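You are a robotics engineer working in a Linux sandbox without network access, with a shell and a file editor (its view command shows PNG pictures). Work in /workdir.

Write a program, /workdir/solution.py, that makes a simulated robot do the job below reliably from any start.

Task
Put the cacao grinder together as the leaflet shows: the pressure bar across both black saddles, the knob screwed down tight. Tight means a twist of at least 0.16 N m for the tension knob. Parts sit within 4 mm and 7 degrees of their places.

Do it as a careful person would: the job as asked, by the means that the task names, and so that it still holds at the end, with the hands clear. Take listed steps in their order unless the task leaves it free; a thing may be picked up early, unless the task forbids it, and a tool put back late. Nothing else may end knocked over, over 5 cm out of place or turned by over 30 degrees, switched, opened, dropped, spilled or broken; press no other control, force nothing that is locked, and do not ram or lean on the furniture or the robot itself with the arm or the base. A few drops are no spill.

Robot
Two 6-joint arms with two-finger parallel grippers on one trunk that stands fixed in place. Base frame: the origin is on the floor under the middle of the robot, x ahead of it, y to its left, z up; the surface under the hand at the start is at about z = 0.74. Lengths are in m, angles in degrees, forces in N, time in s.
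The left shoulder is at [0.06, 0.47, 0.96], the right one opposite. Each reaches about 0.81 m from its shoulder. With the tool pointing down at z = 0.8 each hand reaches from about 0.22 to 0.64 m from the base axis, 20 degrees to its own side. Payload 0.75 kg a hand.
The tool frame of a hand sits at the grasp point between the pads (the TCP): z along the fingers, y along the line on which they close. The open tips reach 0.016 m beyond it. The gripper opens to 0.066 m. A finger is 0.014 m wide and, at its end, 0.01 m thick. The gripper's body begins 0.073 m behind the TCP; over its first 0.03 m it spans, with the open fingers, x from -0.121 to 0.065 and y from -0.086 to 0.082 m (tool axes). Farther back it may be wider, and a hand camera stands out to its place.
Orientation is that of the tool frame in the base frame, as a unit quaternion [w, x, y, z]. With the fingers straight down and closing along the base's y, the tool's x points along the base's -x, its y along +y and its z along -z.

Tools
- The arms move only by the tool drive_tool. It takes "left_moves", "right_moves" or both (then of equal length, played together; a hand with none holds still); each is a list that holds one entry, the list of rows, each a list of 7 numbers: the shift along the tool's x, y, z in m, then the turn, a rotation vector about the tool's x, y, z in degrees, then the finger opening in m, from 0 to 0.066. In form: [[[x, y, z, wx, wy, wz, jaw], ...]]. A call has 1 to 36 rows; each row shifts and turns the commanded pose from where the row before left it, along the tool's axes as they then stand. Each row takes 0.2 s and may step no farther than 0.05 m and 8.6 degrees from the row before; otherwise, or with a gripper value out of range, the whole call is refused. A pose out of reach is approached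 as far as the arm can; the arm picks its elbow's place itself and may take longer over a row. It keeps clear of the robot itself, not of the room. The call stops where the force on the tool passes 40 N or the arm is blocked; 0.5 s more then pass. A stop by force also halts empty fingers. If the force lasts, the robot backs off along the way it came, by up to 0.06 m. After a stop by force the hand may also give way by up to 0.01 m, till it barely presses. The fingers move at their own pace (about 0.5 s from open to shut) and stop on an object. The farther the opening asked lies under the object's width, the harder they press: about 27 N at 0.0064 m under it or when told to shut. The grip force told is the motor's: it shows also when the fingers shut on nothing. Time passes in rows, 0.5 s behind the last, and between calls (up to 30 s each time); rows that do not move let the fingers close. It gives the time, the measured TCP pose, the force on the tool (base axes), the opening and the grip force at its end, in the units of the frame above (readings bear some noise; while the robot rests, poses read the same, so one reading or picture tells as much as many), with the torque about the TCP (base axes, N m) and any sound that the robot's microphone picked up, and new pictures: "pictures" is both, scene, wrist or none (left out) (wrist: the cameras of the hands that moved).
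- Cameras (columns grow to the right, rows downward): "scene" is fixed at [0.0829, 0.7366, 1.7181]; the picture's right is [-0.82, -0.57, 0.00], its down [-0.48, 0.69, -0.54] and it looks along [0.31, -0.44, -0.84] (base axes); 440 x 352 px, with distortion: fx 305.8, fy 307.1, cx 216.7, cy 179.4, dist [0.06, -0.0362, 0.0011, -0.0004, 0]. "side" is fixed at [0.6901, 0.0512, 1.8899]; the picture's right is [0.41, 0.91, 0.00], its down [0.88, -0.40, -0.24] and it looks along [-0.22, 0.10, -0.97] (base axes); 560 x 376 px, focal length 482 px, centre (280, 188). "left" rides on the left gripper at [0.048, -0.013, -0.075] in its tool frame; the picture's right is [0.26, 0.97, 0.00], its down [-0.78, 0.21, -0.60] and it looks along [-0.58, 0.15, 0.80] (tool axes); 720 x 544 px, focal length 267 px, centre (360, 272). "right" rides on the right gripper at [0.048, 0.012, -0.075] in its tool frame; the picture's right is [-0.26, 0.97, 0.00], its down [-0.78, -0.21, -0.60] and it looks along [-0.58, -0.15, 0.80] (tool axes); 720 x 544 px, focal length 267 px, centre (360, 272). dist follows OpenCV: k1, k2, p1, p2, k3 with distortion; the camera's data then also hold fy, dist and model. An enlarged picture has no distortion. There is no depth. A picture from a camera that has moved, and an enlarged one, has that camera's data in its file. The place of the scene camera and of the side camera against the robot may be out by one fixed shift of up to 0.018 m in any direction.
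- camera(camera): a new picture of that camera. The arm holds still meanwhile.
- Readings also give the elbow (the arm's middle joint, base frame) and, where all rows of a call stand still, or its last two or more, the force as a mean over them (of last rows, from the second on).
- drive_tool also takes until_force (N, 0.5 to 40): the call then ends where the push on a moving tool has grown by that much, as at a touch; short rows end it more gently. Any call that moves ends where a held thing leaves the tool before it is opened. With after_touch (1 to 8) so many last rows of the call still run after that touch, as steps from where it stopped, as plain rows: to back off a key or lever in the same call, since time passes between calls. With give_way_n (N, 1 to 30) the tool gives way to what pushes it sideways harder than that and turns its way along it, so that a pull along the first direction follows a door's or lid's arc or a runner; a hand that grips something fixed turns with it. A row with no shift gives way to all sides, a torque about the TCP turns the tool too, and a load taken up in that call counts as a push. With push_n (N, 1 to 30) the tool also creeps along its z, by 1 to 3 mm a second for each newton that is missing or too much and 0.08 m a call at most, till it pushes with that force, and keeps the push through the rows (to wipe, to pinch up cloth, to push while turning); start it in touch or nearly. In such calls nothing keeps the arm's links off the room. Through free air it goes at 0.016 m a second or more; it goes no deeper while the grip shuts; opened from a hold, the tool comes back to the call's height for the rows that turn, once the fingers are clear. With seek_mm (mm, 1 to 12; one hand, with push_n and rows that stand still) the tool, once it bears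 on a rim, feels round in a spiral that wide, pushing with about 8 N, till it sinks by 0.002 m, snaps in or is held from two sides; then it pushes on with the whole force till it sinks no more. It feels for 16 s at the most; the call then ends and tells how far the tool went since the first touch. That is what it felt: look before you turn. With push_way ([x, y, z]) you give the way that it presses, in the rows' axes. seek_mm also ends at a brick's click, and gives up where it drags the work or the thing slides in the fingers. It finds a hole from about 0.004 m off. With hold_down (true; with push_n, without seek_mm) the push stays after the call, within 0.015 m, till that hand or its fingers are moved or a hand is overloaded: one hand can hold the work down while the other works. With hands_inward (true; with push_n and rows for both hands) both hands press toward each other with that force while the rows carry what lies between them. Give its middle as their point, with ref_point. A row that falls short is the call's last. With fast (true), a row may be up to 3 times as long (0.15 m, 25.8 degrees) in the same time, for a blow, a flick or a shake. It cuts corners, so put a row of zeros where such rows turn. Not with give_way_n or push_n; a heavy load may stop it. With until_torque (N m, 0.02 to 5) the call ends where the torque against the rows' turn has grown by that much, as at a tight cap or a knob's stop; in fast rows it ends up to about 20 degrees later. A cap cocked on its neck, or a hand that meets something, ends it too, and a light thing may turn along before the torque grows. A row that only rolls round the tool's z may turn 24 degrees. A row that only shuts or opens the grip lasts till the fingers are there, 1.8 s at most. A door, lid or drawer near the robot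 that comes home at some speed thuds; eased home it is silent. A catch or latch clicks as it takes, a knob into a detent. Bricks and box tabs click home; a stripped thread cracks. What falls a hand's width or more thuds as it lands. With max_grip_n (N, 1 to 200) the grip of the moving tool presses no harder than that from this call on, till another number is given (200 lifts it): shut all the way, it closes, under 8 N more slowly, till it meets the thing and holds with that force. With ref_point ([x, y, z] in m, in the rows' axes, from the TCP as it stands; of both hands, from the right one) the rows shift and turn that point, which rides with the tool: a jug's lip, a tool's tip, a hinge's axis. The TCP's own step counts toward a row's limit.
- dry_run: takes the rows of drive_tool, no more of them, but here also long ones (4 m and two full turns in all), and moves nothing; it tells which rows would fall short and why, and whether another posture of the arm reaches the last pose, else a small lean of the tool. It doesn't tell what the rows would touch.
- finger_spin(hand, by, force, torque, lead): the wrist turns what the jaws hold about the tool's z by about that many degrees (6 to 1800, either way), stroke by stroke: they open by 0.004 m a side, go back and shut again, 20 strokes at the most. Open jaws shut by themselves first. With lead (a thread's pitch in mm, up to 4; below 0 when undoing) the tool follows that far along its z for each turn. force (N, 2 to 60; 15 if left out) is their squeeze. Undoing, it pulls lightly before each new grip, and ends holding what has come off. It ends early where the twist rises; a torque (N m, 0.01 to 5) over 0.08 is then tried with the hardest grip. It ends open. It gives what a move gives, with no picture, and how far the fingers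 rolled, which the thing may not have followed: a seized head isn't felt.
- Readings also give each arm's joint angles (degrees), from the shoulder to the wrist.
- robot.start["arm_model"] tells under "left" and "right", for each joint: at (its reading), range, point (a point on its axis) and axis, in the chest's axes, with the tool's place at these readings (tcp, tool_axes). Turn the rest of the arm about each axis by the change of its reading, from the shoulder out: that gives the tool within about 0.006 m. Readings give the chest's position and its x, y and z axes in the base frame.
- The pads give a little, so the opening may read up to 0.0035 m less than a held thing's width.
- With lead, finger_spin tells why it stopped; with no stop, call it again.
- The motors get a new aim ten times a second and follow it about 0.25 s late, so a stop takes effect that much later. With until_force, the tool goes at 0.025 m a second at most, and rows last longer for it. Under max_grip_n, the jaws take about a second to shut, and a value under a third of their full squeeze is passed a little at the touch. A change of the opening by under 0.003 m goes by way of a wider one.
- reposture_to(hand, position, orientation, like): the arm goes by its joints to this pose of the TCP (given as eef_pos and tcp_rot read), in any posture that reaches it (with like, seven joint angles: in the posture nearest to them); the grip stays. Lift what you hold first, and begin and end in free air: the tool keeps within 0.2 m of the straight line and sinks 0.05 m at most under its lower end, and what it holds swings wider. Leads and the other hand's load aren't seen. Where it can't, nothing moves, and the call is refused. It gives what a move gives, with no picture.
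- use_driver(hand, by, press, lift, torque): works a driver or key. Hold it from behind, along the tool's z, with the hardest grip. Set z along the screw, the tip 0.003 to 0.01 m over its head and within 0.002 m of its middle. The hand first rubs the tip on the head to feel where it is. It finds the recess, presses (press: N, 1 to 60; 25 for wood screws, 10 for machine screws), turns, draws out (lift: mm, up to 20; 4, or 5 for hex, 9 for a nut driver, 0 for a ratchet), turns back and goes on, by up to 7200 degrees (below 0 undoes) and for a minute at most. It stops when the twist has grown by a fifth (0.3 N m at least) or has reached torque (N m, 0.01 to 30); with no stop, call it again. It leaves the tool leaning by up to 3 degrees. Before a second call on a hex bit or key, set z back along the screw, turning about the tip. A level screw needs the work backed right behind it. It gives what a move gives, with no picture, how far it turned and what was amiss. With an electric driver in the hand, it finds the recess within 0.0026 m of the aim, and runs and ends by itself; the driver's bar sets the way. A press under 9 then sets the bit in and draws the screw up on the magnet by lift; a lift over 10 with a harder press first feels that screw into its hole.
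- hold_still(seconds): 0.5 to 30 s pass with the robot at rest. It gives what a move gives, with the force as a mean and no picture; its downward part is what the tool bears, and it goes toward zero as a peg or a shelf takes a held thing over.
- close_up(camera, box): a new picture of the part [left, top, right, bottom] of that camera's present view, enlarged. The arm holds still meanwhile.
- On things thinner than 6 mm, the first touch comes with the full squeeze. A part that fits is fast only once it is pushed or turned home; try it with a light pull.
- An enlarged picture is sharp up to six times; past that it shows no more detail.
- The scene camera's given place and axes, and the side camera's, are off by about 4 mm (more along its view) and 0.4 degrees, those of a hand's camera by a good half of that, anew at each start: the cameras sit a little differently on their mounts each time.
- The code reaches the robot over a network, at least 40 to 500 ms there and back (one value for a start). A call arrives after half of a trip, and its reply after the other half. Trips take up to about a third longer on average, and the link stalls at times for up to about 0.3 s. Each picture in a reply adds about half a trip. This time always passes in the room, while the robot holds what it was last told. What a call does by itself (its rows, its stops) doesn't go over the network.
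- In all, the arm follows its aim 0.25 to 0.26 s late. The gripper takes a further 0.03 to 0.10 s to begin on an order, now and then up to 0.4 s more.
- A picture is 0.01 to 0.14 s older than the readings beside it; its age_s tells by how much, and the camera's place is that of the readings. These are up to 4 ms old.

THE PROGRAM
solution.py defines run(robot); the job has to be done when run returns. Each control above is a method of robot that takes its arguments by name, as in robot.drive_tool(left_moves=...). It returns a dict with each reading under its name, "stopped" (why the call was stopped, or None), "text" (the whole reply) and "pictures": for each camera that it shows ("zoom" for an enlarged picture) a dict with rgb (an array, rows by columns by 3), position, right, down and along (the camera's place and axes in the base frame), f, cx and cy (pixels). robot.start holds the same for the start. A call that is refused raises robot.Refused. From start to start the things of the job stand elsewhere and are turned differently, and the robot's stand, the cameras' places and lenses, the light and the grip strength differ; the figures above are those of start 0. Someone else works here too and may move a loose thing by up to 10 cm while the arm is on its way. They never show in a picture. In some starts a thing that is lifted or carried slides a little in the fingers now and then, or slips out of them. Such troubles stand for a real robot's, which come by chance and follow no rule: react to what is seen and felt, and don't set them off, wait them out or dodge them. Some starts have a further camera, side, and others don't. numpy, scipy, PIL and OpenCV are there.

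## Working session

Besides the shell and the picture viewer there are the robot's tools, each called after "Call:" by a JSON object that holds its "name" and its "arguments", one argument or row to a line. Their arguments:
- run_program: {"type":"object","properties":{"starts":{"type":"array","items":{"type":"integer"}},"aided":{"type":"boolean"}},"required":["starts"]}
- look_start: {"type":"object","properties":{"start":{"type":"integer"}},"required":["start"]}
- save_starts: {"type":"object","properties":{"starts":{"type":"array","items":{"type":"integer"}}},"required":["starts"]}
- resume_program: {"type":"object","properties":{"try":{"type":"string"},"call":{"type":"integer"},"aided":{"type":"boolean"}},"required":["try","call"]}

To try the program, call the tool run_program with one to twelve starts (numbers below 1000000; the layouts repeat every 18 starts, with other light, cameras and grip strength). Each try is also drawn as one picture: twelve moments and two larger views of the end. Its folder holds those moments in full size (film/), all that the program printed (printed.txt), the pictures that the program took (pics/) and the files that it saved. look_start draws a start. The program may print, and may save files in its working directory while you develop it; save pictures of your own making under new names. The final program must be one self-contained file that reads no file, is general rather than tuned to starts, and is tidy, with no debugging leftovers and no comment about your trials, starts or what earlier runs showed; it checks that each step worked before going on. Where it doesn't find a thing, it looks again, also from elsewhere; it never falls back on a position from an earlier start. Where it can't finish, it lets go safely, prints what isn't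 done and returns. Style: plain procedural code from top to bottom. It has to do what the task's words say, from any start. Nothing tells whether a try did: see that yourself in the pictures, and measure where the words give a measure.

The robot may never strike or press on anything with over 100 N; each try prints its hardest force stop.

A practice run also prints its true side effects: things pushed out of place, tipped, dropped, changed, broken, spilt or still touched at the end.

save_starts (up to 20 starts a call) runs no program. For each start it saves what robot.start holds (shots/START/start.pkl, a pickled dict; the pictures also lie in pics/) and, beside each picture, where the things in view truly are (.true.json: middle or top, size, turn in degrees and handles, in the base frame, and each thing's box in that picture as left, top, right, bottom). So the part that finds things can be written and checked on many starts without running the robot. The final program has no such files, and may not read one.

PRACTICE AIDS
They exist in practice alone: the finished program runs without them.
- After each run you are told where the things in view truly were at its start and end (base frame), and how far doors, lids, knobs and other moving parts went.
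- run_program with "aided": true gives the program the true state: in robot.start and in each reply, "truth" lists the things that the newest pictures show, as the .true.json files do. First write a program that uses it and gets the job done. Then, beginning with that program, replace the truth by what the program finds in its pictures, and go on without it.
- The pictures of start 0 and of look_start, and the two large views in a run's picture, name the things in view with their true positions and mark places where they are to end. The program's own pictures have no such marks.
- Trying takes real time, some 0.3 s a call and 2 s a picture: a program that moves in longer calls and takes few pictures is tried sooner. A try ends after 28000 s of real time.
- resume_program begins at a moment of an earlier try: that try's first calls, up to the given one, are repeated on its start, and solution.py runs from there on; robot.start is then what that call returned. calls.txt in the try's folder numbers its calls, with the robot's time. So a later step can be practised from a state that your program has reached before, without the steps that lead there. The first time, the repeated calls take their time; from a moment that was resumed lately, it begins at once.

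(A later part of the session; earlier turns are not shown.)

```bash
cd /workdir && cat src/p1_shape.py src/p2_parts.py src/p3_fit.py
```

```text
# ---------------------------------------------------------------- shape models (lengths given in mm)
# An edge sample is a row: point, tangent, the normals of its two faces, bevel radius, smooth flag, length.

def edge_samples(a, b, n1, n2, bevel=0.0, smooth=False, spacing=1.5 * MM):
    a, b = np.asarray(a, float), np.asarray(b, float)
    length = norm(b - a)
    count = max(1, round((length - 2 * bevel) / spacing))
    along = bevel + (np.arange(count) + 0.5) / count * (length - 2 * bevel)
    rest = np.r_[unit(b - a), n1, n2, bevel, smooth, length / count]
    return np.hstack([a + np.outer(along, unit(b - a)), np.tile(rest, (count, 1))])


def hull(corners, bevel=0.0, smooth=False):
    """A convex solid through these corners; a smooth one shows only its outline."""
    corners = np.array(corners, float) * MM
    shape = ConvexHull(corners)
    planes, edges = shape.equations, []
    for i, others in enumerate(shape.neighbors):
        for j in others:
            if j > i and planes[i, :3] @ planes[j, :3] < (0.999999 if smooth else 0.99):
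                a, b = corners[np.intersect1d(shape.simplices[i], shape.simplices[j])]
                edges.append(edge_samples(a, b, planes[i, :3], planes[j, :3], bevel * MM, smooth))
    planes = planes[np.unique(planes.round(7) + 0.0, axis=0, return_index=True)[1]]
    return {"planes": planes, "radius": None, "hole": None, "edges": np.vstack(edges), "corners": corners}


def block(xs, ys, zs, bevel=0.0):
    return hull(list(itertools.product(xs, ys, zs)), bevel)


def circle_edges(radius, z, facing, outward=1, bevel=0.0):
    """The rim where a flat face that looks along facing * z meets a round wall."""
    count = int(np.clip(2 * np.pi * radius / 1.0, 36, 240))
    angle = np.arange(count) * 2 * np.pi / count
    radial = np.stack([np.cos(angle), np.sin(angle), 0 * angle], 1)
    rest = np.tile([0, 0, facing, bevel * MM, 0, 2 * np.pi * radius * MM / count], (count, 1))
    return np.hstack([(radial * radius + UP * z) * MM, np.cross(UP, radial), outward * radial, rest])


def rod(radius, z0, z1, bevel=0.0):
    """A round solid along z."""
    radial = [np.array([np.cos(a), np.sin(a), 0]) for a in np.radians(np.arange(0, 360, 6))]
    half = rot(z=3)
    edges = [circle_edges(radius, z0, -1, bevel=bevel), circle_edges(radius, z1, 1, bevel=bevel)]
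    edges += [edge_samples((r * radius + UP * (z0 + bevel)) * MM, (r * radius + UP * (z1 - bevel)) * MM,
                           half @ r, half.T @ r, smooth=True) for r in radial]
    corners = np.array([r * radius + UP * z for r in radial[::3] for z in (z0, z1)]) * MM
    return {"planes": np.array([[0, 0, -1, z0 * MM], [0, 0, 1, -z1 * MM]]), "radius": radius * MM,
            "hole": None, "edges": np.vstack(edges), "corners": corners}


def star(radius, wave, lobes, z0, z1, bevel):
    """A solid along z with a wavy outline."""
    angle = np.radians(np.arange(0, 360, 3))
    ring = (radius + wave * np.cos(lobes * angle))[:, None] * np.stack([np.cos(angle), np.sin(angle), 0 * angle], 1)
    sides = np.roll(ring, -1, 0) - ring
    outward = unit(np.cross(sides, UP))
    edges = []
    for i, point in enumerate(ring):
        edges.append(edge_samples((point + UP * (z0 + bevel)) * MM, (point + UP * (z1 - bevel)) * MM,
                                  outward[i - 1], outward[i], smooth=True))
        for z, facing in ((z0, -UP), (z1, UP)):
            edges.append([np.r_[(point + sides[i] / 2 + UP * z) * MM, unit(sides[i]), outward[i], facing,
                                bevel * MM, 0, norm(sides[i]) * MM]])
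    corners = np.vstack([ring[::4] + UP * z0, ring[::4] + UP * z1]) * MM
    return {**rod(radius - wave, z0, z1), "edges": np.vstack(edges), "corners": corners}


def pierced(solid, hole, *mouths):
    """The solid with a hole along z. The hole, and its chamfered mouth, are given as the solids that fill them."""
    rims = np.vstack([filler["edges"] for filler in (hole, *mouths)])
    rims = rims[np.abs(rims[:, 5]) < 0.5]
    rims[:, [6, 7, 9, 10]] *= -1
    walls = hole["planes"][np.abs(hole["planes"][:, 2]) < 0.5]
    return {**solid, "hole": {"planes": walls, "radius": hole["radius"]}, "edges": np.vstack([solid["edges"], rims])}


def depth_inside(solid, points):
    """How deep the points lie in the solid; negative outside."""
    depth = np.full(len(points), np.inf)
    if len(solid["planes"]):
        depth = -(points @ solid["planes"][:, :3].T + solid["planes"][:, 3]).max(1)
    if solid["radius"]:
        depth = np.minimum(depth, solid["radius"] - np.hypot(points[:, 0], points[:, 1]))
    if solid.get("hole"):
        depth = np.minimum(depth, -depth_inside(solid["hole"], points))
    return depth


def model(*solids, creases=()):
    """Joins solids, dropping the edges that lie buried or in a seam; creases are further edges to look for."""
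    edges = list(creases)
    for solid in solids:
        own = solid["edges"]
        keep = np.ones(len(own), bool)
        for other in solids:
            if other is not solid:
                for n1, n2 in ((own[:, 6:9], own[:, 9:12]), (own[:, 9:12], own[:, 6:9])):
                    keep &= depth_inside(other, own[:, :3] + 0.2 * MM * n1 - 0.1 * MM * n2) < 0
        edges.append(own[keep])
    corners = np.vstack([solid["corners"] for solid in solids])
    corners = corners[ConvexHull(corners).vertices]
    middle = (corners.min(0) + corners.max(0)) / 2
    return {"solids": solids, "edges": np.vstack(edges), "corners": corners, "middle": middle,
            "reach": norm(corners - middle, axis=1).max()}


def ray_span(solid, eye, rays):
    """Where the rays eye + t * ray enter and leave a convex solid."""
    enter, leave = np.full(len(rays), -np.inf), np.full(len(rays), np.inf)
    if len(solid["planes"]):
        slope = solid["planes"][:, :3] @ rays.T + 1e-15
        t = -(solid["planes"][:, :3] @ eye + solid["planes"][:, 3])[:, None] / slope
        enter, leave = np.where(slope < 0, t, -np.inf).max(0), np.where(slope > 0, t, np.inf).min(0)
    if solid["radius"]:
        a, b = (rays[:, :2] ** 2).sum(1) + 1e-15, rays[:, :2] @ eye[:2]
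        root = b * b - a * (eye[:2] @ eye[:2] - solid["radius"] ** 2)
        half = np.sqrt(np.maximum(root, 0))
        enter = np.maximum(enter, np.where(root > 0, (-b - half) / a, np.inf))
        leave = np.minimum(leave, (-b + half) / a)
    return enter, leave


def first_hit(shape, T, eye, rays):
    """The t at which each ray eye + t * ray first meets the placed shape; infinite if it misses."""
    eye, rays = carry(inv(T), eye), rays @ T[:3, :3]
    hit = np.full(len(rays), np.inf)
    offset = shape["middle"] - eye
    near = np.flatnonzero(offset @ offset - (unit(rays) @ offset) ** 2 < shape["reach"] ** 2)
    for solid in shape["solids"] if len(near) else ():
        enter, leave = ray_span(solid, eye, rays[near])
        if solid["hole"]:
            hole_in, hole_out = ray_span(solid["hole"], eye, rays[near])
            enter = np.where((hole_in <= enter) & (hole_out > enter), hole_out, enter)
        hit[near] = np.minimum(hit[near], np.where((enter < leave) & (leave > 0), enter, np.inf))
    return hit


# ---------------------------------------------------------------- the parts and the hand
# In the grinder's frame x runs along the runners' axles, the front looks along -y and z = 0 is its foot.

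def square(half, z0, z1, bevel=0.0):
    return block((-half, half), (-half, half), (z0, z1), bevel)


def base_shape():
    angle = np.radians(np.arange(0, 360, 9))
    outline = np.stack([np.cos(angle), np.sin(angle)], 1)
    outline /= norm(outline, 3.7, axis=1, keepdims=True)
    body = hull([(*point * half, z) for half, z in ((99.9, 4.7), (98.3, 45), (96.8, 60.2), (89, 67.5))
                 for point in outline], smooth=True)
    return model(body, rod(72, 67.5, 72), *SHAFT["solids"])


def cradle_shape():
    solids = [pierced(block((-22.75, 22.75), (-12.9, 12.9), (40.6, 59), 0.35), square(7.46, 40.6, 59))]
    for s in (1, -1):
        solids.append(pierced(block((-7.9, 7.9), (s * 12.9, s * 86), (47, 58.9), 0.35),
                              block((-2.95, 2.95), (s * 43.86, s * 81.55), (47, 58.9))))
        for xs in ((s * 23.6, s * 32.45), (s * 68.9, s * 77.6)):
            foot = ((33.94, 0), (33.94, 8.75), (16.97, 15.8))
            prong = ((4.54, 15.8), (16.97, 15.8), (11.95, 41), (6.38, 41), (4.54, 37.8))
            solids.append(hull([(x, k * y, z) for x in xs for k in (1, -1) for y, z in foot], 0.35))
            solids += [hull([(x, k * y, z) for x in xs for y, z in prong], 0.35) for k in (1, -1)]
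        solids += [block((s * 32.45, s * 68.9), (k * 28.4, k * 33.94), (0, 8.4), 0.35) for k in (1, -1)]
    return model(*solids)


def finger(side, opening, grown=0.0):
    """The two solids of a finger in the tool frame, the opening in mm."""
    layers = (((-1.6, 8.4), (0, 1.8), 16.4 + grown), ((-19.9, 18.4), (5.2, 25.4), -34.6), ((-26, 30), (6, 29), -47),
              ((-28, 30), (7, 29), -57), ((-23, 21), (8, 29), -73))
    return [hull([(x + i * grown, side * (opening / 2 + y + j * grown), z) for xs, ys, z in part
                  for i, x in zip((-1, 1), xs) for j, y in zip((-1, 1), ys)]) for part in (layers[:2], layers[1:])]


SHAFT = model(rod(8.8, 72, 122.8), square(5.9, 122.8, 164.5), square(4.4, 164.5, 166.5), rod(3.85, 166.5, 206.3),
              rod(2.95, 206.3, 208))
SHAPES = {
    "base": base_shape(),
    "drum": model(pierced(rod(95, 0, 71.6), rod(93.3, 0, 71.6)), pierced(rod(93.3, 0, 13.2), rod(9.3, 0, 13.2)),
                  pierced(rod(15.75, 13.2, 48.8), rod(9.3, 13.2, 48.8)), pierced(rod(15.15, 48.8, 50), rod(9.3, 48.8, 50))),
    "ring": model(pierced(rod(16, 0, 8), rod(9, 1, 7), rod(9.9, 0, 8))),
    "cradle": cradle_shape(),
    "runner": model(rod(26, -16.3, 16.3, 2), rod(4, -26.5, 26.5, 0.8)),
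    "saddle": model(block((-26.6, 26.6), (-7.9, 7.9), (26.5, 38), 0.8),
                    *[block((s * 18.65, s * 26.65), (-4, 4), (0, 26.5), 0.6) for s in (1, -1)]),
    "scraper": model(block((-21, 21), (-6.8, 6.8), (62.1, 78), 1.2), block((-18.2, 18.2), (-2, 2), (0, 62.1), 0.5)),
    "bar": model(pierced(hull([(x, k * y, z) for x in (-68, 68) for k in (1, -1) for y, z in ((10.25, 0), (11, 0.75), (11, 9.25), (10.25, 10))]),
                         square(6.3, 1.3, 8.7), square(7.6, 0, 10))),
    "seat": model(pierced(rod(13, 0, 8), rod(4.4, 0.8, 7.2), rod(5.2, 0, 8))),
    "spring": model(pierced(rod(9.2, 0, 20, 1), rod(6.8, 0, 20))),
    "knob": model(star(17.8, 1.75, 5, 12.5, 25, 1.7), rod(9.9, 0, 12.5)),
    "board": model(block((-420, 420), (-180, 180), (-14, 0), 1.5)),
    "holder": model(block((-25, 25), (-38.5, 38.5), (0, 40))),
    "rest": model(block((-70, 70), (-24, 24), (0, 9))),
}
HAND_BODY = [block((-30, 20), (-84, 82), (-103, -74)), block((40, 64), (-24, 24), (-92, -68)),
             block((-119, -78), (-23, 23), (-130, -95)), block((-78, -30), (-18, 18), (-125, -103)),
             block((-42, 28), (-30, 30), (-230, -103))]


# ---------------------------------------------------------------- fitting shapes to pictures
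# A view holds a picture and its camera's pose. A scene is a list of (shape, pose).

def make_view(picture, pose=None):
    if pose is None:
        pose = frame(np.stack([picture["right"], picture["down"], picture["along"]], 1), picture["position"])
        pose[:3, :3] = Rotation.from_matrix(pose[:3, :3]).as_matrix()
    return {"rgb": picture["rgb"], "pose": pose, "f": picture["f"], "blurred": {},
            "centre": np.array([picture["cx"], picture["cy"]]) - 0.5}


def project(view, points):
    local = carry(inv(view["pose"]), points)
    return local[..., :2] / np.maximum(local[..., 2:], 1e-3) * view["f"] + view["centre"]


def pixel_rays(view, pixels):
    flat = (np.asarray(pixels, float) - view["centre"]) / view["f"]
    return np.concatenate([flat, np.ones(flat.shape[:-1] + (1,))], -1) @ view["pose"][:3, :3].T


def in_picture(view, pixels, margin=3):
    height, width = view["rgb"].shape[:2]
    return ((pixels >= margin) & (pixels < [width - margin, height - margin])).all(-1)


def blurred(view, sigma):
    """The logarithm of the picture, so that an edge counts the same in light and shade."""
    if sigma not in view["blurred"]:
        view["blurred"][sigma] = cv2.GaussianBlur(np.log(view["rgb"].astype(np.float32) + 14), (0, 0), sigma)
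    return view["blurred"][sigma]


def sample(image, pixels):
    pixels = pixels.astype(np.float32)
    return cv2.remap(image, pixels[..., 0], pixels[..., 1], cv2.INTER_LINEAR, borderMode=cv2.BORDER_REPLICATE)


def in_the_way(scene, eye, points):
    """The placed shapes that come near enough to the lines of sight to hide some of the points."""
    if not len(scene) or not len(points):
        return []
    target = (points.min(0) + points.max(0)) / 2 - eye
    middles = np.array([T[:3, :3] @ shape["middle"] + T[:3, 3] for shape, T in scene]) - eye
    along = np.clip(middles @ target / (target @ target), 0, 1)
    room = norm(middles - along[:, None] * target, axis=1) - norm(np.ptp(points, axis=0)) / 2
    return [(shape, T) for (shape, T), free in zip(scene, room) if free < shape["reach"]]


def seen_edges(view, scene, blockers=(), most=400):
    """The scene's edge samples that the view shows: points, tangents, outward ways, and which are outlines."""
    eye, rows = view["pose"][:3, 3], []
    for shape, T in scene:
        edges = shape["edges"]
        sight = unit(carry(inv(T), eye) - edges[:, :3])
        front1, front2 = (sight * edges[:, 6:9]).sum(1) > 0, (sight * edges[:, 9:12]).sum(1) > 0
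        keep = (front1 != front2) | (front1 & front2 & (edges[:, 13] == 0))
        keep &= in_picture(view, project(view, carry(T, edges[:, :3])), 5)
        edges, sight, outline = edges[keep], sight[keep], (front1 != front2)[keep]
        n1, n2, bevel = edges[:, 6:9], edges[:, 9:12], edges[:, 12:13]
        across = np.cross(edges[:, 3:6], sight)
        weight = norm(across, axis=1) * edges[:, 14]
        across = unit(across) * np.sign((across * (n1 + n2)).sum(1))[:, None]
        outward = np.where(outline[:, None], across, unit(n1 + n2))
        points = edges[:, :3] + bevel * (outward - (n1 + n2) / (1 + (n1 * n2).sum(1))[:, None])
        rows.append(np.column_stack([carry(T, points), edges[:, 3:6] @ T[:3, :3].T, outward @ T[:3, :3].T, outline,
                                     weight / norm(carry(T, points) - eye, axis=1) * shape.get("weight", 1),
                                     carry(T, edges[:, :3] + 0.3 * MM * unit(n1 + n2))]))
    rows = np.vstack(rows)
    for limit, things in ((3 * most, list(scene) + list(blockers)), (most, ())):
        if len(rows) > limit:
            total = np.cumsum(rows[:, 10])
            rows = rows[np.unique(np.searchsorted(total, (np.arange(limit) + 0.5) / limit * total[-1]))]
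            rows[:, 10] = 1
        for shape, T in in_the_way(things, eye, rows[:, 11:]):
            rows = rows[first_hit(shape, T, eye, rows[:, 11:] - eye) > 1]
    return rows[:, :3], rows[:, 3:6], rows[:, 6:9], rows[:, 9] > 0


def image_normals(view, points, tangents):
    pixels = project(view, points)
    along = unit(project(view, points + 1e-4 * tangents) - pixels)
    return pixels, np.stack([-along[:, 1], along[:, 0]], 1)


def find_edges(view, pixels, normals, reach):
    """The three clearest edges within reach pixels of each point along its normal: offsets and strengths.

    An edge counts only if one of its sides is smooth, which rules out the speckles of stone."""
    stride = 1 if reach < 12 else 2 if reach < 30 else 4
    image = blurred(view, 0.8 * stride)
    steps = np.arange(-int(reach / stride) - 9, int(reach / stride) + 10) * stride
    line = pixels[:, None] + steps[:, None] * normals[:, None]
    along = np.stack([normals[:, 1], -normals[:, 0]], 1)[:, None] * (1.5 + stride)
    strips = np.stack([sample(image, line + k * along) for k in (-1, 0, 1)])
    slopes = strips[:, :, 2:] - strips[:, :, :-2]
    mean = slopes.mean(0)
    strength = np.sqrt((mean ** 2).mean(2)) - 0.7 * np.sqrt(((slopes - mean) ** 2).mean((0, 3)))
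    unrest = cv2.blur(np.sqrt((slopes ** 2).mean((0, 3))), (5, 1))
    left, mid, right = strength[:, 7:-9], strength[:, 8:-8], strength[:, 9:-7]
    peak = np.maximum(mid - 0.9 * np.minimum(unrest[:, 2:-14], unrest[:, 14:-2]), 0)
    peak *= (mid >= left) & (mid > right) & in_picture(view, line[:, 9:-9], 1)
    offsets = steps[9:-9] + stride * np.clip(0.5 * (left - right) / np.minimum(left - 2 * mid + right, -1e-9), -1, 1)
    best = np.argsort(-peak, 1)[:, :3]
    peak = np.take_along_axis(peak, best, 1)
    return np.take_along_axis(offsets, best, 1), peak ** 2 / (peak ** 2 + 0.055 ** 2)


def nudge(step, pivot):
    """The motion for a small step (shift, then rotation vector in radians) about the pivot."""
    R = rot(*np.degrees(step[3:]))
    return frame(R, pivot + step[:3] - R @ pivot)


def spread(shifts, turns, axes=np.eye(3)):
    """The information matrix of a pose that is known to so many mm and degrees along the given axes."""
    info = np.zeros((6, 6))
    info[:3, :3] = axes @ np.diag(np.broadcast_to(np.array(shifts) * MM, 3) ** -2.0) @ axes.T
    info[3:, 3:] = axes @ np.diag(np.broadcast_to(np.radians(turns), 3) ** -2.0) @ axes.T
    return info


def edge_slopes(view, points, normals, pivot):
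    """How each point moves along its image normal with a small step of the scene about the pivot."""
    R, eye = view["pose"][:3, :3], view["pose"][:3, 3]
    local = (points - eye) @ R
    pull = np.column_stack([normals, -(normals * local[:, :2]).sum(1) / local[:, 2]]) * (view["f"] / local[:, 2:]) @ R.T
    return np.hstack([pull, np.cross(points - pivot, pull)])


def fit(views, scene, prior, reach, blockers=(), start=None, pivot=None, most=400):
    """Moves the scene as one body until its edges lie on the pictures' edges.

    reach is how far off (m) an edge may be at first. Gives the motion, the share of edges found and the
    information matrix of the result about the pivot."""
    motion = np.eye(4) if start is None else start
    pivot = carry(scene[0][1], scene[0][0]["middle"]) if pivot is None else pivot
    pixel = min(norm(pivot - view["pose"][:3, 3]) / view["f"] for view in views)
    reach, share, info = max(reach / pixel, 4.0), 0.0, prior
    while True:
        found = []
        for view in views:
            placed = [(shape, motion @ T) for shape, T in scene]
            points, tangents, _, _ = seen_edges(view, placed, list(blockers) + view.get("blockers", []), most)
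            if len(points) >= 8:
                pixels, normals = image_normals(view, points, tangents)
                offsets, strengths = find_edges(view, pixels, normals, reach)
                targets = (pixels * normals).sum(1)[:, None] + offsets
                found.append((view, carry(inv(motion), points), normals, targets, strengths))
        if not found:
            return motion, 0.0, prior
        for width in np.maximum(reach * np.array([0.5, 0.4, 0.3, 0.22, 0.16]), 0.9):
            centre = carry(motion, pivot)
            info = prior.copy()
            pull = -prior @ np.r_[centre - pivot, np.radians(rotvec(motion))]
            support = []
            for view, points, normals, targets, strengths in found:
                points = carry(motion, points)
                miss = targets - (project(view, points) * normals).sum(1)[:, None]
                weights = strengths * np.exp(-0.5 * (miss / width) ** 2)
                weights *= 0.12 / width ** 2 / (weights.sum(1, keepdims=True) + 0.3)
                slopes = edge_slopes(view, points, normals, centre)
                info += slopes.T @ (slopes * weights.sum(1, keepdims=True))
                pull += slopes.T @ (weights * miss).sum(1)
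                support.append((strengths * np.exp(-0.5 * (miss / max(1.3, 0.25 * MM / pixel)) ** 2)).max(1))
            motion = nudge(np.linalg.solve(info, pull), centre) @ motion
            share = np.concatenate(support).mean()
        if reach <= 4:
            return motion, share, info
        reach = max(reach * 0.42, 4.0)


def edge_maps(view, scale):
    """For eight directions, how clearly the shrunken picture has an edge across that direction."""
    if ("maps", scale) not in view["blurred"]:
        small = cv2.resize(blurred(view, 0.8), None, fx=1 / scale, fy=1 / scale, interpolation=cv2.INTER_AREA)
        gx, gy = cv2.Sobel(small, -1, 1, 0) / 4, cv2.Sobel(small, -1, 0, 1) / 4
        xx, xy, yy = (cv2.GaussianBlur(product.mean(2), (0, 0), 0.8) for product in (gx * gx, gx * gy, gy * gy))
        total, angles = xx + yy, np.arange(8) * np.pi / 4
        maps = [((xx - yy) * np.cos(a) + 2 * xy * np.sin(a)) / (total + 0.08 ** 2) for a in angles]
        maps = np.maximum(np.array(maps, np.float32), 0) ** 2
        view["blurred"]["maps", scale] = np.pad(maps, ((0, 0), (60, 62), (60, 62)), constant_values=0.1)
    return view["blurred"]["maps", scale]


def slide_search(view, scene, reach, blockers=(), count=1):
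    """Slides the scene's edges over the picture by up to reach (m). Gives the best (score, motion) pairs."""
    points, tangents, _, _ = seen_edges(view, scene, list(blockers) + view.get("blockers", []), 250)
    if len(points) < 8:
        return []
    pixels, normals = image_normals(view, points, tangents)
    middle = points.mean(0)
    depth = carry(inv(view["pose"]), middle)[2]
    scale = int(np.clip(np.ptp(pixels, axis=0).max() / 70, 1, 6))
    span = int(min(reach / depth * view["f"] / scale + 1, 60))
    maps = edge_maps(view, scale)[:, 60 - span:, 60 - span:]
    cells = np.round((pixels + 0.5) / scale - 0.5).astype(int)
    ways = np.round(np.arctan2(normals[:, 1], normals[:, 0]) / (np.pi / 8)).astype(int) % 8
    score = np.zeros((2 * span + 1, 2 * span + 1), np.float32)
    for way, (x, y) in zip(ways.tolist(), cells.tolist()):
        score += maps[way, y:y + 2 * span + 1, x:x + 2 * span + 1]
    score /= len(cells)
    ys, xs = np.nonzero(score >= cv2.dilate(score, np.ones((5, 5))))
    results = []
    for i in np.argsort(-score[ys, xs])[:count]:
        slide = np.array([xs[i] - span, ys[i] - span, 0]) * scale * depth / view["f"]
        results.append((score[ys[i], xs[i]], frame(p=view["pose"][:3, :3] @ slide)))
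    return results
```

```bash
cd /workdir && cat src/p5_calib.py; sed -n 1,260p src/p6_find.py
```

```text
# ---------------------------------------------------------------- looking, and calibrating the arms by what they see
# A thing is a dict with its name, shape and pose. A sighting is a thing's pose in a view's camera frame.

TABLE, BOARD_TOP = 0.740, 0.754


@functools.cache
def fingers(opening, grown):
    return model(*finger(1, opening, grown), *finger(-1, opening, grown))


def place_view(view):
    """Sets the pose of a hand camera's view from its arm's calibration."""
    view["tool"] = tool_pose(view["arm"], view["q"], view["torque"])
    view["pose"] = view["tool"] @ camera_mount(view["arm"])
    view["blockers"] = [(fingers(round(view["opening"] / MM), 1.0), view["tool"])]
    return view


def hand_view(arm, picture):
    return place_view({**make_view(picture), "arm": arm, "q": arm["q"], "opening": arm["opening"],
                       "torque": gravity_torque(arm, arm["q"])})


def find_fingers(arm, views):
    """Corrects the camera's place in the hand by where the dark fingers stand in these pictures of one zoom."""
    shape = fingers(round(views[0]["opening"] / MM, 1), 0.0)
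    tips = {**shape, "edges": shape["edges"][shape["edges"][:, 2] > -0.03]}
    bright = {**views[0], "rgb": np.sort([view["rgb"] for view in views], axis=0)[-2], "pose": arm["eye"],
              "blockers": [], "blurred": {}}
    start = slide_search(bright, [(tips, np.eye(4))], 6 * MM)[0][1]
    motion, share, _ = fit([bright], [(tips, np.eye(4))], spread(4, 0.1), 3 * MM, start=start, pivot=np.zeros(3))
    if share > 0.5:
        arm["eye"] = shift(*-motion[:3, 3]) @ arm["eye"]


def middle(thing):
    return carry(thing["pose"], thing["shape"]["middle"])


def placed(things):
    return [(thing["shape"], thing["pose"]) for thing in things]


def both_axes(R):
    return np.kron(np.eye(2), R[:3, :3])


def leverage(T, point):
    """How a small step of the frame T, along its own axes, shifts and turns a point that rides with it."""
    slopes = both_axes(T)
    slopes[:3, 3:] = np.cross(T[:3, :3].T, point - T[:3, 3]).T
    return slopes


def sighting(view, thing, others, reach):
    """Finds the thing in the view, up to reach (m) from where it is expected; None if it doesn't show well."""
    scene, blockers = placed([thing]), placed(other for other in others if other is not thing)
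    if len(seen_edges(view, scene, blockers + view["blockers"], 100)[0]) < 40:
        return None
    prior, starts = spread(2 * reach / MM, 0.6 + 0.08 * reach / MM), [np.eye(4)]
    if reach > 8 * MM:
        turns = [nudge(np.r_[0, 0, 0, 0, 0, angle], middle(thing)) for angle in np.array([-1.5, 0, 1.5]) * reach]
        starts = [slide @ T for T in turns
                  for _, slide in slide_search(view, [(thing["shape"], T @ thing["pose"])], reach, blockers)]
    motion, share, info = max((fit([view], scene, prior, min(reach, 12 * MM), blockers, start, most=250)
                               for start in starts), key=lambda result: result[1], default=(None, 0, None))
    if share < 0.45:
        return None
    axes = both_axes(view["pose"])
    blur = inv(info - prior + spread(300, 60)) + inv(spread(0.25, 0.08))
    return {"view": view, "thing": thing, "seen": inv(view["pose"]) @ motion @ thing["pose"], "share": share,
            "weight": np.linalg.cholesky(axes.T @ inv(blur) @ axes).T}


def calibrate(arms, things, sightings):
    """Adjusts the arms' errors and the poses of the things, which stand upright on the board, to fit the sightings."""
    cuts = np.cumsum([0] + [24] * len(arms) + [6] * len(things))
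    columns = {id(owner): np.arange(a, b) for owner, a, b in zip(arms + things, cuts, cuts[1:])}
    radians = np.repeat([1, np.pi / 180], 3)[:, None]
    for softness in (30, 30, 15, 8, 5, 3, 3, 3):
        info, pull = np.zeros((cuts[-1], cuts[-1])), np.zeros(cuts[-1])
        for arm in arms:
            own = columns[id(arm)]
            info[own, own] = ERROR_SPREADS ** -2
            pull[own] = info[own, own] * (USUAL_ERRORS - arm["errors"])
        for thing in things:
            own, T = columns[id(thing)], thing["pose"]
            info[own, own] = np.diag(spread((300, 300, 0.5), (0.1, 0.1, 30)))
            pull[own] = info[own, own] * np.r_[0, 0, BOARD_TOP - T[2, 3], np.cross(T[:3, 2], UP)]
        for seen in sightings:
            view, thing = place_view(seen["view"]), seen["thing"]
            arm, T = view["arm"], view["pose"] @ seen["seen"]
            centre = carry(T, thing["shape"]["middle"])
            joints = jacobian(arm["side"], view["q"] + arm["errors"][:6], centre) * radians
            stand, mount = leverage(frame(p=SHOULDER * [1, arm["side"], 1]), centre), leverage(view["pose"], centre)
            slopes = np.zeros((6, cuts[-1]))
            slopes[:, columns[id(arm)]] = np.hstack([joints, joints * view["torque"], stand, mount])
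            slopes[:, columns[id(thing)]] = -np.eye(6)
            weight = seen["weight"] @ both_axes(view["pose"]).T
            miss = weight @ np.r_[middle(thing) - centre, np.radians(rotvec(thing["pose"] @ inv(T)))]
            seen["miss"] = norm(miss)
            trust = 1 / (1 + (seen["miss"] / softness) ** 2)
            info += trust * (weight @ slopes).T @ weight @ slopes
            pull += trust * (weight @ slopes).T @ miss
        step = np.linalg.solve(info, pull)
        for arm in arms:
            arm["errors"] = arm["errors"] + step[columns[id(arm)]]
        for thing in things:
            thing["pose"] = nudge(step[columns[id(thing)]], middle(thing)) @ thing["pose"]
    return inv(info)


# ---------------------------------------------------------------- finding the things

CELL = 3 * MM
GRID = np.stack(np.meshgrid(np.arange(0.2, 0.85, CELL), np.arange(-0.5, 0.95, CELL), indexing="ij"), -1)
TONES = np.float32([[1 / 3, -0.5, 1], [1 / 3, 1, 0], [1 / 3, -0.5, -1]])
# The ways in which each kind of thing can lie: its tilt (a rotation vector), and after how many degrees about
# the vertical it looks the same again.
RESTS = {
    "ring": [((0, 0, 0), 1), ((40, 0, 0), 360)],
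    "seat": [((0, 0, 0), 1), ((40, 0, 0), 360)],
    "spring": [((0, 0, 0), 1), ((90, 0, 0), 180)],
    "knob": [((0, 0, 0), 72), ((180, 0, 0), 72), ((60, 0, 0), 360)],
    "runner": [((0, 90, 0), 180), ((25, 0, 0), 360)],
    "saddle": [((0, 0, 0), 180), ((180, 0, 0), 180), ((90, 0, 0), 360), ((0, 18, 0), 360), ((0, 90, 0), 360)],
    "scraper": [((85, 0, 0), 360), ((0, 0, 0), 180), ((180, 0, 0), 180), ((0, 88, 0), 360), ((97, 0, 0), 360)],
    "bar": [((0, 0, 0), 180), ((90, 0, 0), 180)],
    "cradle": [((0, 0, 0), 180)], "drum": [((0, 0, 0), 1)], "base": [((0, 0, 0), 90)],
    "holder": [((0, 0, 0), 180)], "rest": [((0, 0, 0), 180)],
}


def make_thing(name, pose):
    return {"name": name, "shape": SHAPES[name], "pose": pose}


def named(things, *names):
    return [thing for thing in things if thing["name"] in names]


def forget_pictures(views, keep=6):
    """Frees the working copies of the pictures when they pile up."""
    if sum(bool(view["blurred"]) for view in views) > keep:
        for view in views:
            view["blurred"].clear()


def surface_at(board, points):
    local = carry(inv(board["pose"]), points)
    return np.where((np.abs(local[..., :2]) < board["shape"]["corners"].max(0)[:2]).all(-1), BOARD_TOP, TABLE)


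def resting(shape, R, spot, surface):
    """The pose in which the shape, turned by R, lies on the surface with its middle over the spot."""
    centre = R @ shape["middle"]
    return frame(R, (spot[0] - centre[0], spot[1] - centre[1], surface - (shape["corners"] @ R[2]).min()))


def upright(T, height):
    return frame(swing(T[:3, 2], UP) @ T[:3, :3], (*T[:2, 3], height))


def shows(view, points, things=()):
    """Which points lie in the picture with nothing known in front of them."""
    flat, eye = points.reshape(-1, 3), view["pose"][:3, 3]
    good = in_picture(view, project(view, flat)) & ((flat - eye) @ view["pose"][:3, 2] > 0.02)
    for shape, T in in_the_way(view["blockers"] + placed(things), eye, flat[good]):
        good[good] = first_hit(shape, T, eye, flat[good] - eye) > 1
    return good.reshape(points.shape[:-1])


def tones(view, pixels):
    """Brightness, greenness and warmth at these pixels; the table has (0, 0, 0) and the board a greenness of 1."""
    return (sample(blurred(view, 0.8), pixels) @ TONES - view["arm"]["grey"]) / view["arm"]["vivid"]


def from_above(view, height, things=()):
    """The picture's tones laid out at this height, and where they are valid."""
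    points = np.dstack([GRID, np.broadcast_to(height, GRID.shape[:2])])
    sight = view["pose"][:3, 3] - points
    valid = (unit(sight)[..., 2] > 0.5) & (norm(sight, axis=-1) < 0.6)
    valid[valid] = shows(view, points[valid], things)
    return tones(view, project(view, points)), cv2.erode(np.uint8(valid), np.ones((3, 3))) > 0


def smooth(image, sigma):
    return cv2.GaussianBlur(np.float32(image), (0, 0), sigma / CELL)


def mean_from_above(views, height, things=()):
    """The views' average tones from above, and how many views went into it."""
    total, count = 0, 0
    for view in views:
        image, valid = from_above(view, height, things)
        total, count = total + image * valid[..., None], count + valid
    return total / np.maximum(count, 1)[..., None], count


def balance_colours(arm, views):
    """Keeps how the two big surfaces, the grey table and the green board, look to this arm's camera."""
    arm["grey"], arm["vivid"] = 0, 1
    seen = np.vstack([image[valid & (GRID[..., 0] > 0.3)] for image, valid in (from_above(view, TABLE) for view in views)])
    green = seen[:, 1] > np.mean(np.percentile(seen[:, 1], [25, 92]))
    arm["grey"] = np.median(seen[~green], axis=0)
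    arm["vivid"] = np.r_[1, [np.median(seen[green, 1]) - arm["grey"][1]] * 2]


def rough_spots(views):
    """Where the base, the drum and the cradle about are, told by their colours."""
    image, count = mean_from_above(views, BOARD_TOP + 0.05)
    light, green, warm = np.moveaxis(image, -1, 0)
    near = smooth(green > 0.5, 0.08) > 0.15
    ways = np.radians(np.arange(0, 360, 15))
    around = [np.roll(smooth(light, 0.006), (round(0.088 / CELL * np.cos(a)), round(0.088 / CELL * np.sin(a))), (0, 1))
              for a in ways]
    spots = {}
    for name, score in (("cradle", smooth(-warm, 0.03)), ("base", np.percentile(around, 25, axis=0) - smooth(light, 0.025)),
                        ("drum", smooth(np.minimum(-light, 0.5) - 0.5 * np.abs(green), 0.04))):
        free = near & (GRID[..., 0] > 0.36) & (count > 0)
        for spot in spots.values():
            free &= norm(GRID - spot, axis=-1) > 0.15
        spots[name] = GRID[free][score[free].argmax()]
    return spots


def find_board(views, things):
    image, count = mean_from_above(views, BOARD_TOP, things)
    green = cv2.morphologyEx(np.uint8(image[..., 1] > 0.5), cv2.MORPH_OPEN, np.ones((4, 4)))
    for thing in things:
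        green |= norm(GRID - thing["pose"][:2, 3], axis=-1) < 0.04
    _, labels, stats, _ = cv2.connectedComponentsWithStats(cv2.morphologyEx(green, cv2.MORPH_CLOSE, np.ones((15, 15))))
    (x, y), sides, angle = cv2.minAreaRect(np.float32(GRID[labels == 1 + stats[1:, 4].argmax()]))
    board = make_thing("board", frame(rot(z=angle + 90 * (sides[0] < sides[1])), (x, y, BOARD_TOP)))
    board["pose"] = fit(views, placed([board]), spread((20, 20, 0.01), (0.001, 0.001, 3)), 0.012, placed(things))[0] @ board["pose"]
    return board


def map_big_things(arms, wide, sharp):
    """Finds the base, the drum, the cradle and the board, and calibrates the arms on them."""
    things = []
    for name, spot in rough_spots(wide).items():
        poses = [frame(rot(z=yaw), (*spot, BOARD_TOP)) for yaw in np.arange(0, RESTS[name][0][1], 10)]
        views = clear_views(wide, np.r_[spot, BOARD_TOP + 0.05], 0.07, [], 4)
        things.append(make_thing(name, max(poses, key=lambda T: sum(
            score for view in views for score, _ in slide_search(view, [(SHAPES[name], T)], 0.07)))))
    for reach, views in ((0.07, wide), (0.03, wide), (0.008, wide), (0.006, sharp), (0.003, sharp)):
        if len(things) == 3 and views is sharp:
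            things.append(find_board(wide, things))
        sightings = []
        for view in views:
            sightings += filter(None, (sighting(view, thing, things, reach) for thing in things))
            view["blurred"].clear()
        calibrate(arms, things, sightings)
        for view in wide + sharp:
            place_view(view)
    for thing in things:
        thing["pose"] = upright(thing["pose"], BOARD_TOP)
    return things, sightings


def stand_out(views, board, things):
    """How clearly each place on the table differs from the bare surface in all the views that show it."""
    height = surface_at(board, np.dstack([GRID, GRID[..., 0]]))
    total, count = 0.3 * np.log(0.1), 0.3
    for view in views:
        image, valid = from_above(view, height + 2 * MM, things + [board])
        for surface in (height == TABLE, height == BOARD_TOP):
            usual = np.median(image[surface & valid], axis=0) if (surface & valid).sum() > 300 else None
            valid &= ~surface | (usual is not None)
            image[surface] -= 0 if usual is None else usual
        bare = valid * np.exp(-norm(image / [0.6, 0.4, 0.6], axis=-1) ** 2)
        image -= smooth(image * bare[..., None], 0.025) / (smooth(bare, 0.025)[..., None] + 0.02)
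        fine = image[..., 0] - smooth(image[..., 0], 0.004)
        odd = np.hypot(norm(image / [1.2, 1.2, 2.5], axis=-1), np.sqrt(smooth(fine ** 2 * valid, 0.003)) / 0.3)
        total, count = total + valid * np.log(np.minimum(odd, 1) + 0.05), count + valid
    return np.exp(total / count), height


def clear_views(views, point, radius, things, count):
    """The sharpest views, from different places, in which the surroundings of the point are not hidden."""
    around = point + radius * np.array([(0, 0, 0), (1, 0, 0), (-1, 0, 0), (0, 1, 0), (0, -1, 0), (0, 0, 0.7)])
    worth = []
    for view in views:
        sight = view["pose"][:3, 3] - point
        sharpness = min(view["f"] / norm(sight), 5000) ** 0.5
        worth.append(shows(view, around, things).mean() ** 2 * sharpness * np.clip(unit(sight)[2] + 0.2, 0, 1))
    chosen = []
    for i in np.argsort(worth)[::-1]:
        if worth[i] > 0.3 * max(worth) and all(gap(views[i]["pose"], other["pose"])[0] > 0.02 for other in chosen):
            chosen.append(views[i])
    return chosen[:count]


def look_of(thing, views, others):
    """The middle tones of what the views show where the thing should be, and how much its brightness changes in 1.2 mm."""
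    found = [np.zeros((1, 4))]
    for view in views:
        outline, eye = project(view, carry(thing["pose"], thing["shape"]["corners"])), view["pose"][:3, 3]
        pixels = np.stack(np.meshgrid(*np.linspace(outline.min(0), outline.max(0), 24).T), -1).reshape(-1, 2)
        rays = pixel_rays(view, pixels)
        depth = first_hit(thing["shape"], thing["pose"], eye, rays)
        on = np.flatnonzero(depth < 9)
        on = on[shows(view, eye + rays[on] * depth[on, None], others)]
        steps = np.array([(0, 0), (1, 0), (0, 1), (-1, 0), (0, -1)]) * 1.2 * MM * view["f"] / norm(middle(thing) - eye)
        seen = tones(view, pixels + steps[:, None])[:, on]
        found.append(np.column_stack([seen[0], np.abs(seen[1:] - seen[0])[..., 0].mean(0)]))
    return np.median(np.vstack(found), axis=0)


def stone_blackened(view, point):
    """The view with the speckled stone near the point painted black, which leaves only its outline."""
    zoom = min(1, 1.6 * norm(point - view["pose"][:3, 3]) / (view["f"] * MM))
    light = cv2.resize(blurred(view, 0.8).mean(2), None, fx=zoom, fy=zoom, interpolation=cv2.INTER_AREA)
    per_mm = zoom * view["f"] * MM / norm(point - view["pose"][:3, 3])
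    gx, gy = cv2.Sobel(light, -1, 1, 0) * per_mm / 8, cv2.Sobel(light, -1, 0, 1) * per_mm / 8
    xx, xy, yy = (cv2.GaussianBlur(product, (0, 0), 1.3 * per_mm) for product in (gx * gx, gx * gy, gy * gy))
    speckled = np.uint8((xx + yy) / 2 - np.hypot((xx - yy) / 2, xy) > 0.04 ** 2)
    for way, size in ((cv2.MORPH_CLOSE, 3), (cv2.MORPH_OPEN, 8), (cv2.MORPH_ERODE, 2)):
        speckled = cv2.morphologyEx(speckled, way, cv2.getStructuringElement(cv2.MORPH_ELLIPSE, (int(size * per_mm) | 1,) * 2))
    speckled = cv2.resize(255 * speckled, view["rgb"].shape[1::-1]) > 127
    return {**view, "rgb": view["rgb"] * ~speckled[..., None], "blurred": {}}


def lying_prior():
    """What is known of a pose from its lying on the table, where it may lean on something."""
    return spread((10, 10, 4), (6, 6, 20))


def laid_flat(shape, T, board):
    """The pose close to T in which the shape lies flat on the board or the table; None if there is none."""
    faces = ConvexHull(shape["corners"]).equations[:, :3] @ T[:3, :3].T
    R, centre = swing(faces[faces[:, 2].argmin()], -UP) @ T[:3, :3], carry(T, shape["middle"])
    flat = resting(shape, R, centre, surface_at(board, centre))
    return flat if abs(carry(flat, shape["middle"])[2] - centre[2]) < 6 * MM and gap(flat, T)[1] < 15 else None


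def fit_lying(shape, T, views, board, blockers, reach):
    """The share of edges found and the pose in which a loose thing is seen; it lies flat unless it clearly doesn't."""
    results = []
    for pose, prior, bonus in ((T, lying_prior(), 0), (None, spread((8, 8, 1), (0.5, 0.5, 15)), 0.07)):
        pose = laid_flat(shape, results[0][2], board) if pose is None else pose
        if pose is not None:
            slides = [np.eye(4)] + [slide for _, slide in slide_search(views[0], [(shape, pose)], 2 * reach, blockers)]
            for slide in slides:
                motion, share, _ = fit(views, [(shape, pose)], prior, reach, blockers, slide)
                results.append((share + bonus, share, motion @ pose))
            results.sort(key=lambda result: -result[0])
    return results[0][1:]


def put_at(thing, T, board):
    """Sets the thing's pose, exactly on its surface if it lies on one."""
    flat = laid_flat(thing["shape"], T, board)
    askew = 10 if thing["name"] == "runner" else 4.5
    thing["pose"] = flat if flat is not None and gap(flat, T)[1] < askew else T


def identify(name, spot, reach, views, board, others):
    """The pose in which a thing of this kind near the spot best fits the views, and its share of edges found."""
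    shape, blockers, guesses = SHAPES[name], placed(others), []
    views = clear_views(views, spot + UP * 0.01, 0.6 * shape["reach"], others, 3)
    if not views:
        return 0.0, None
    eye, plain = views[0]["pose"][:3, 3], [stone_blackened(view, spot) if name == "runner" else view for view in views]
    for tilt, period in RESTS[name]:
        for yaw in np.arange(0, period, 15 if shape["reach"] < 0.05 else 10):
            R = rot(z=yaw) @ rot(*tilt)
            T = resting(shape, R, spot, spot[2])
            for score, slide in slide_search(plain[0], [(shape, T)], reach, blockers, 2):
```

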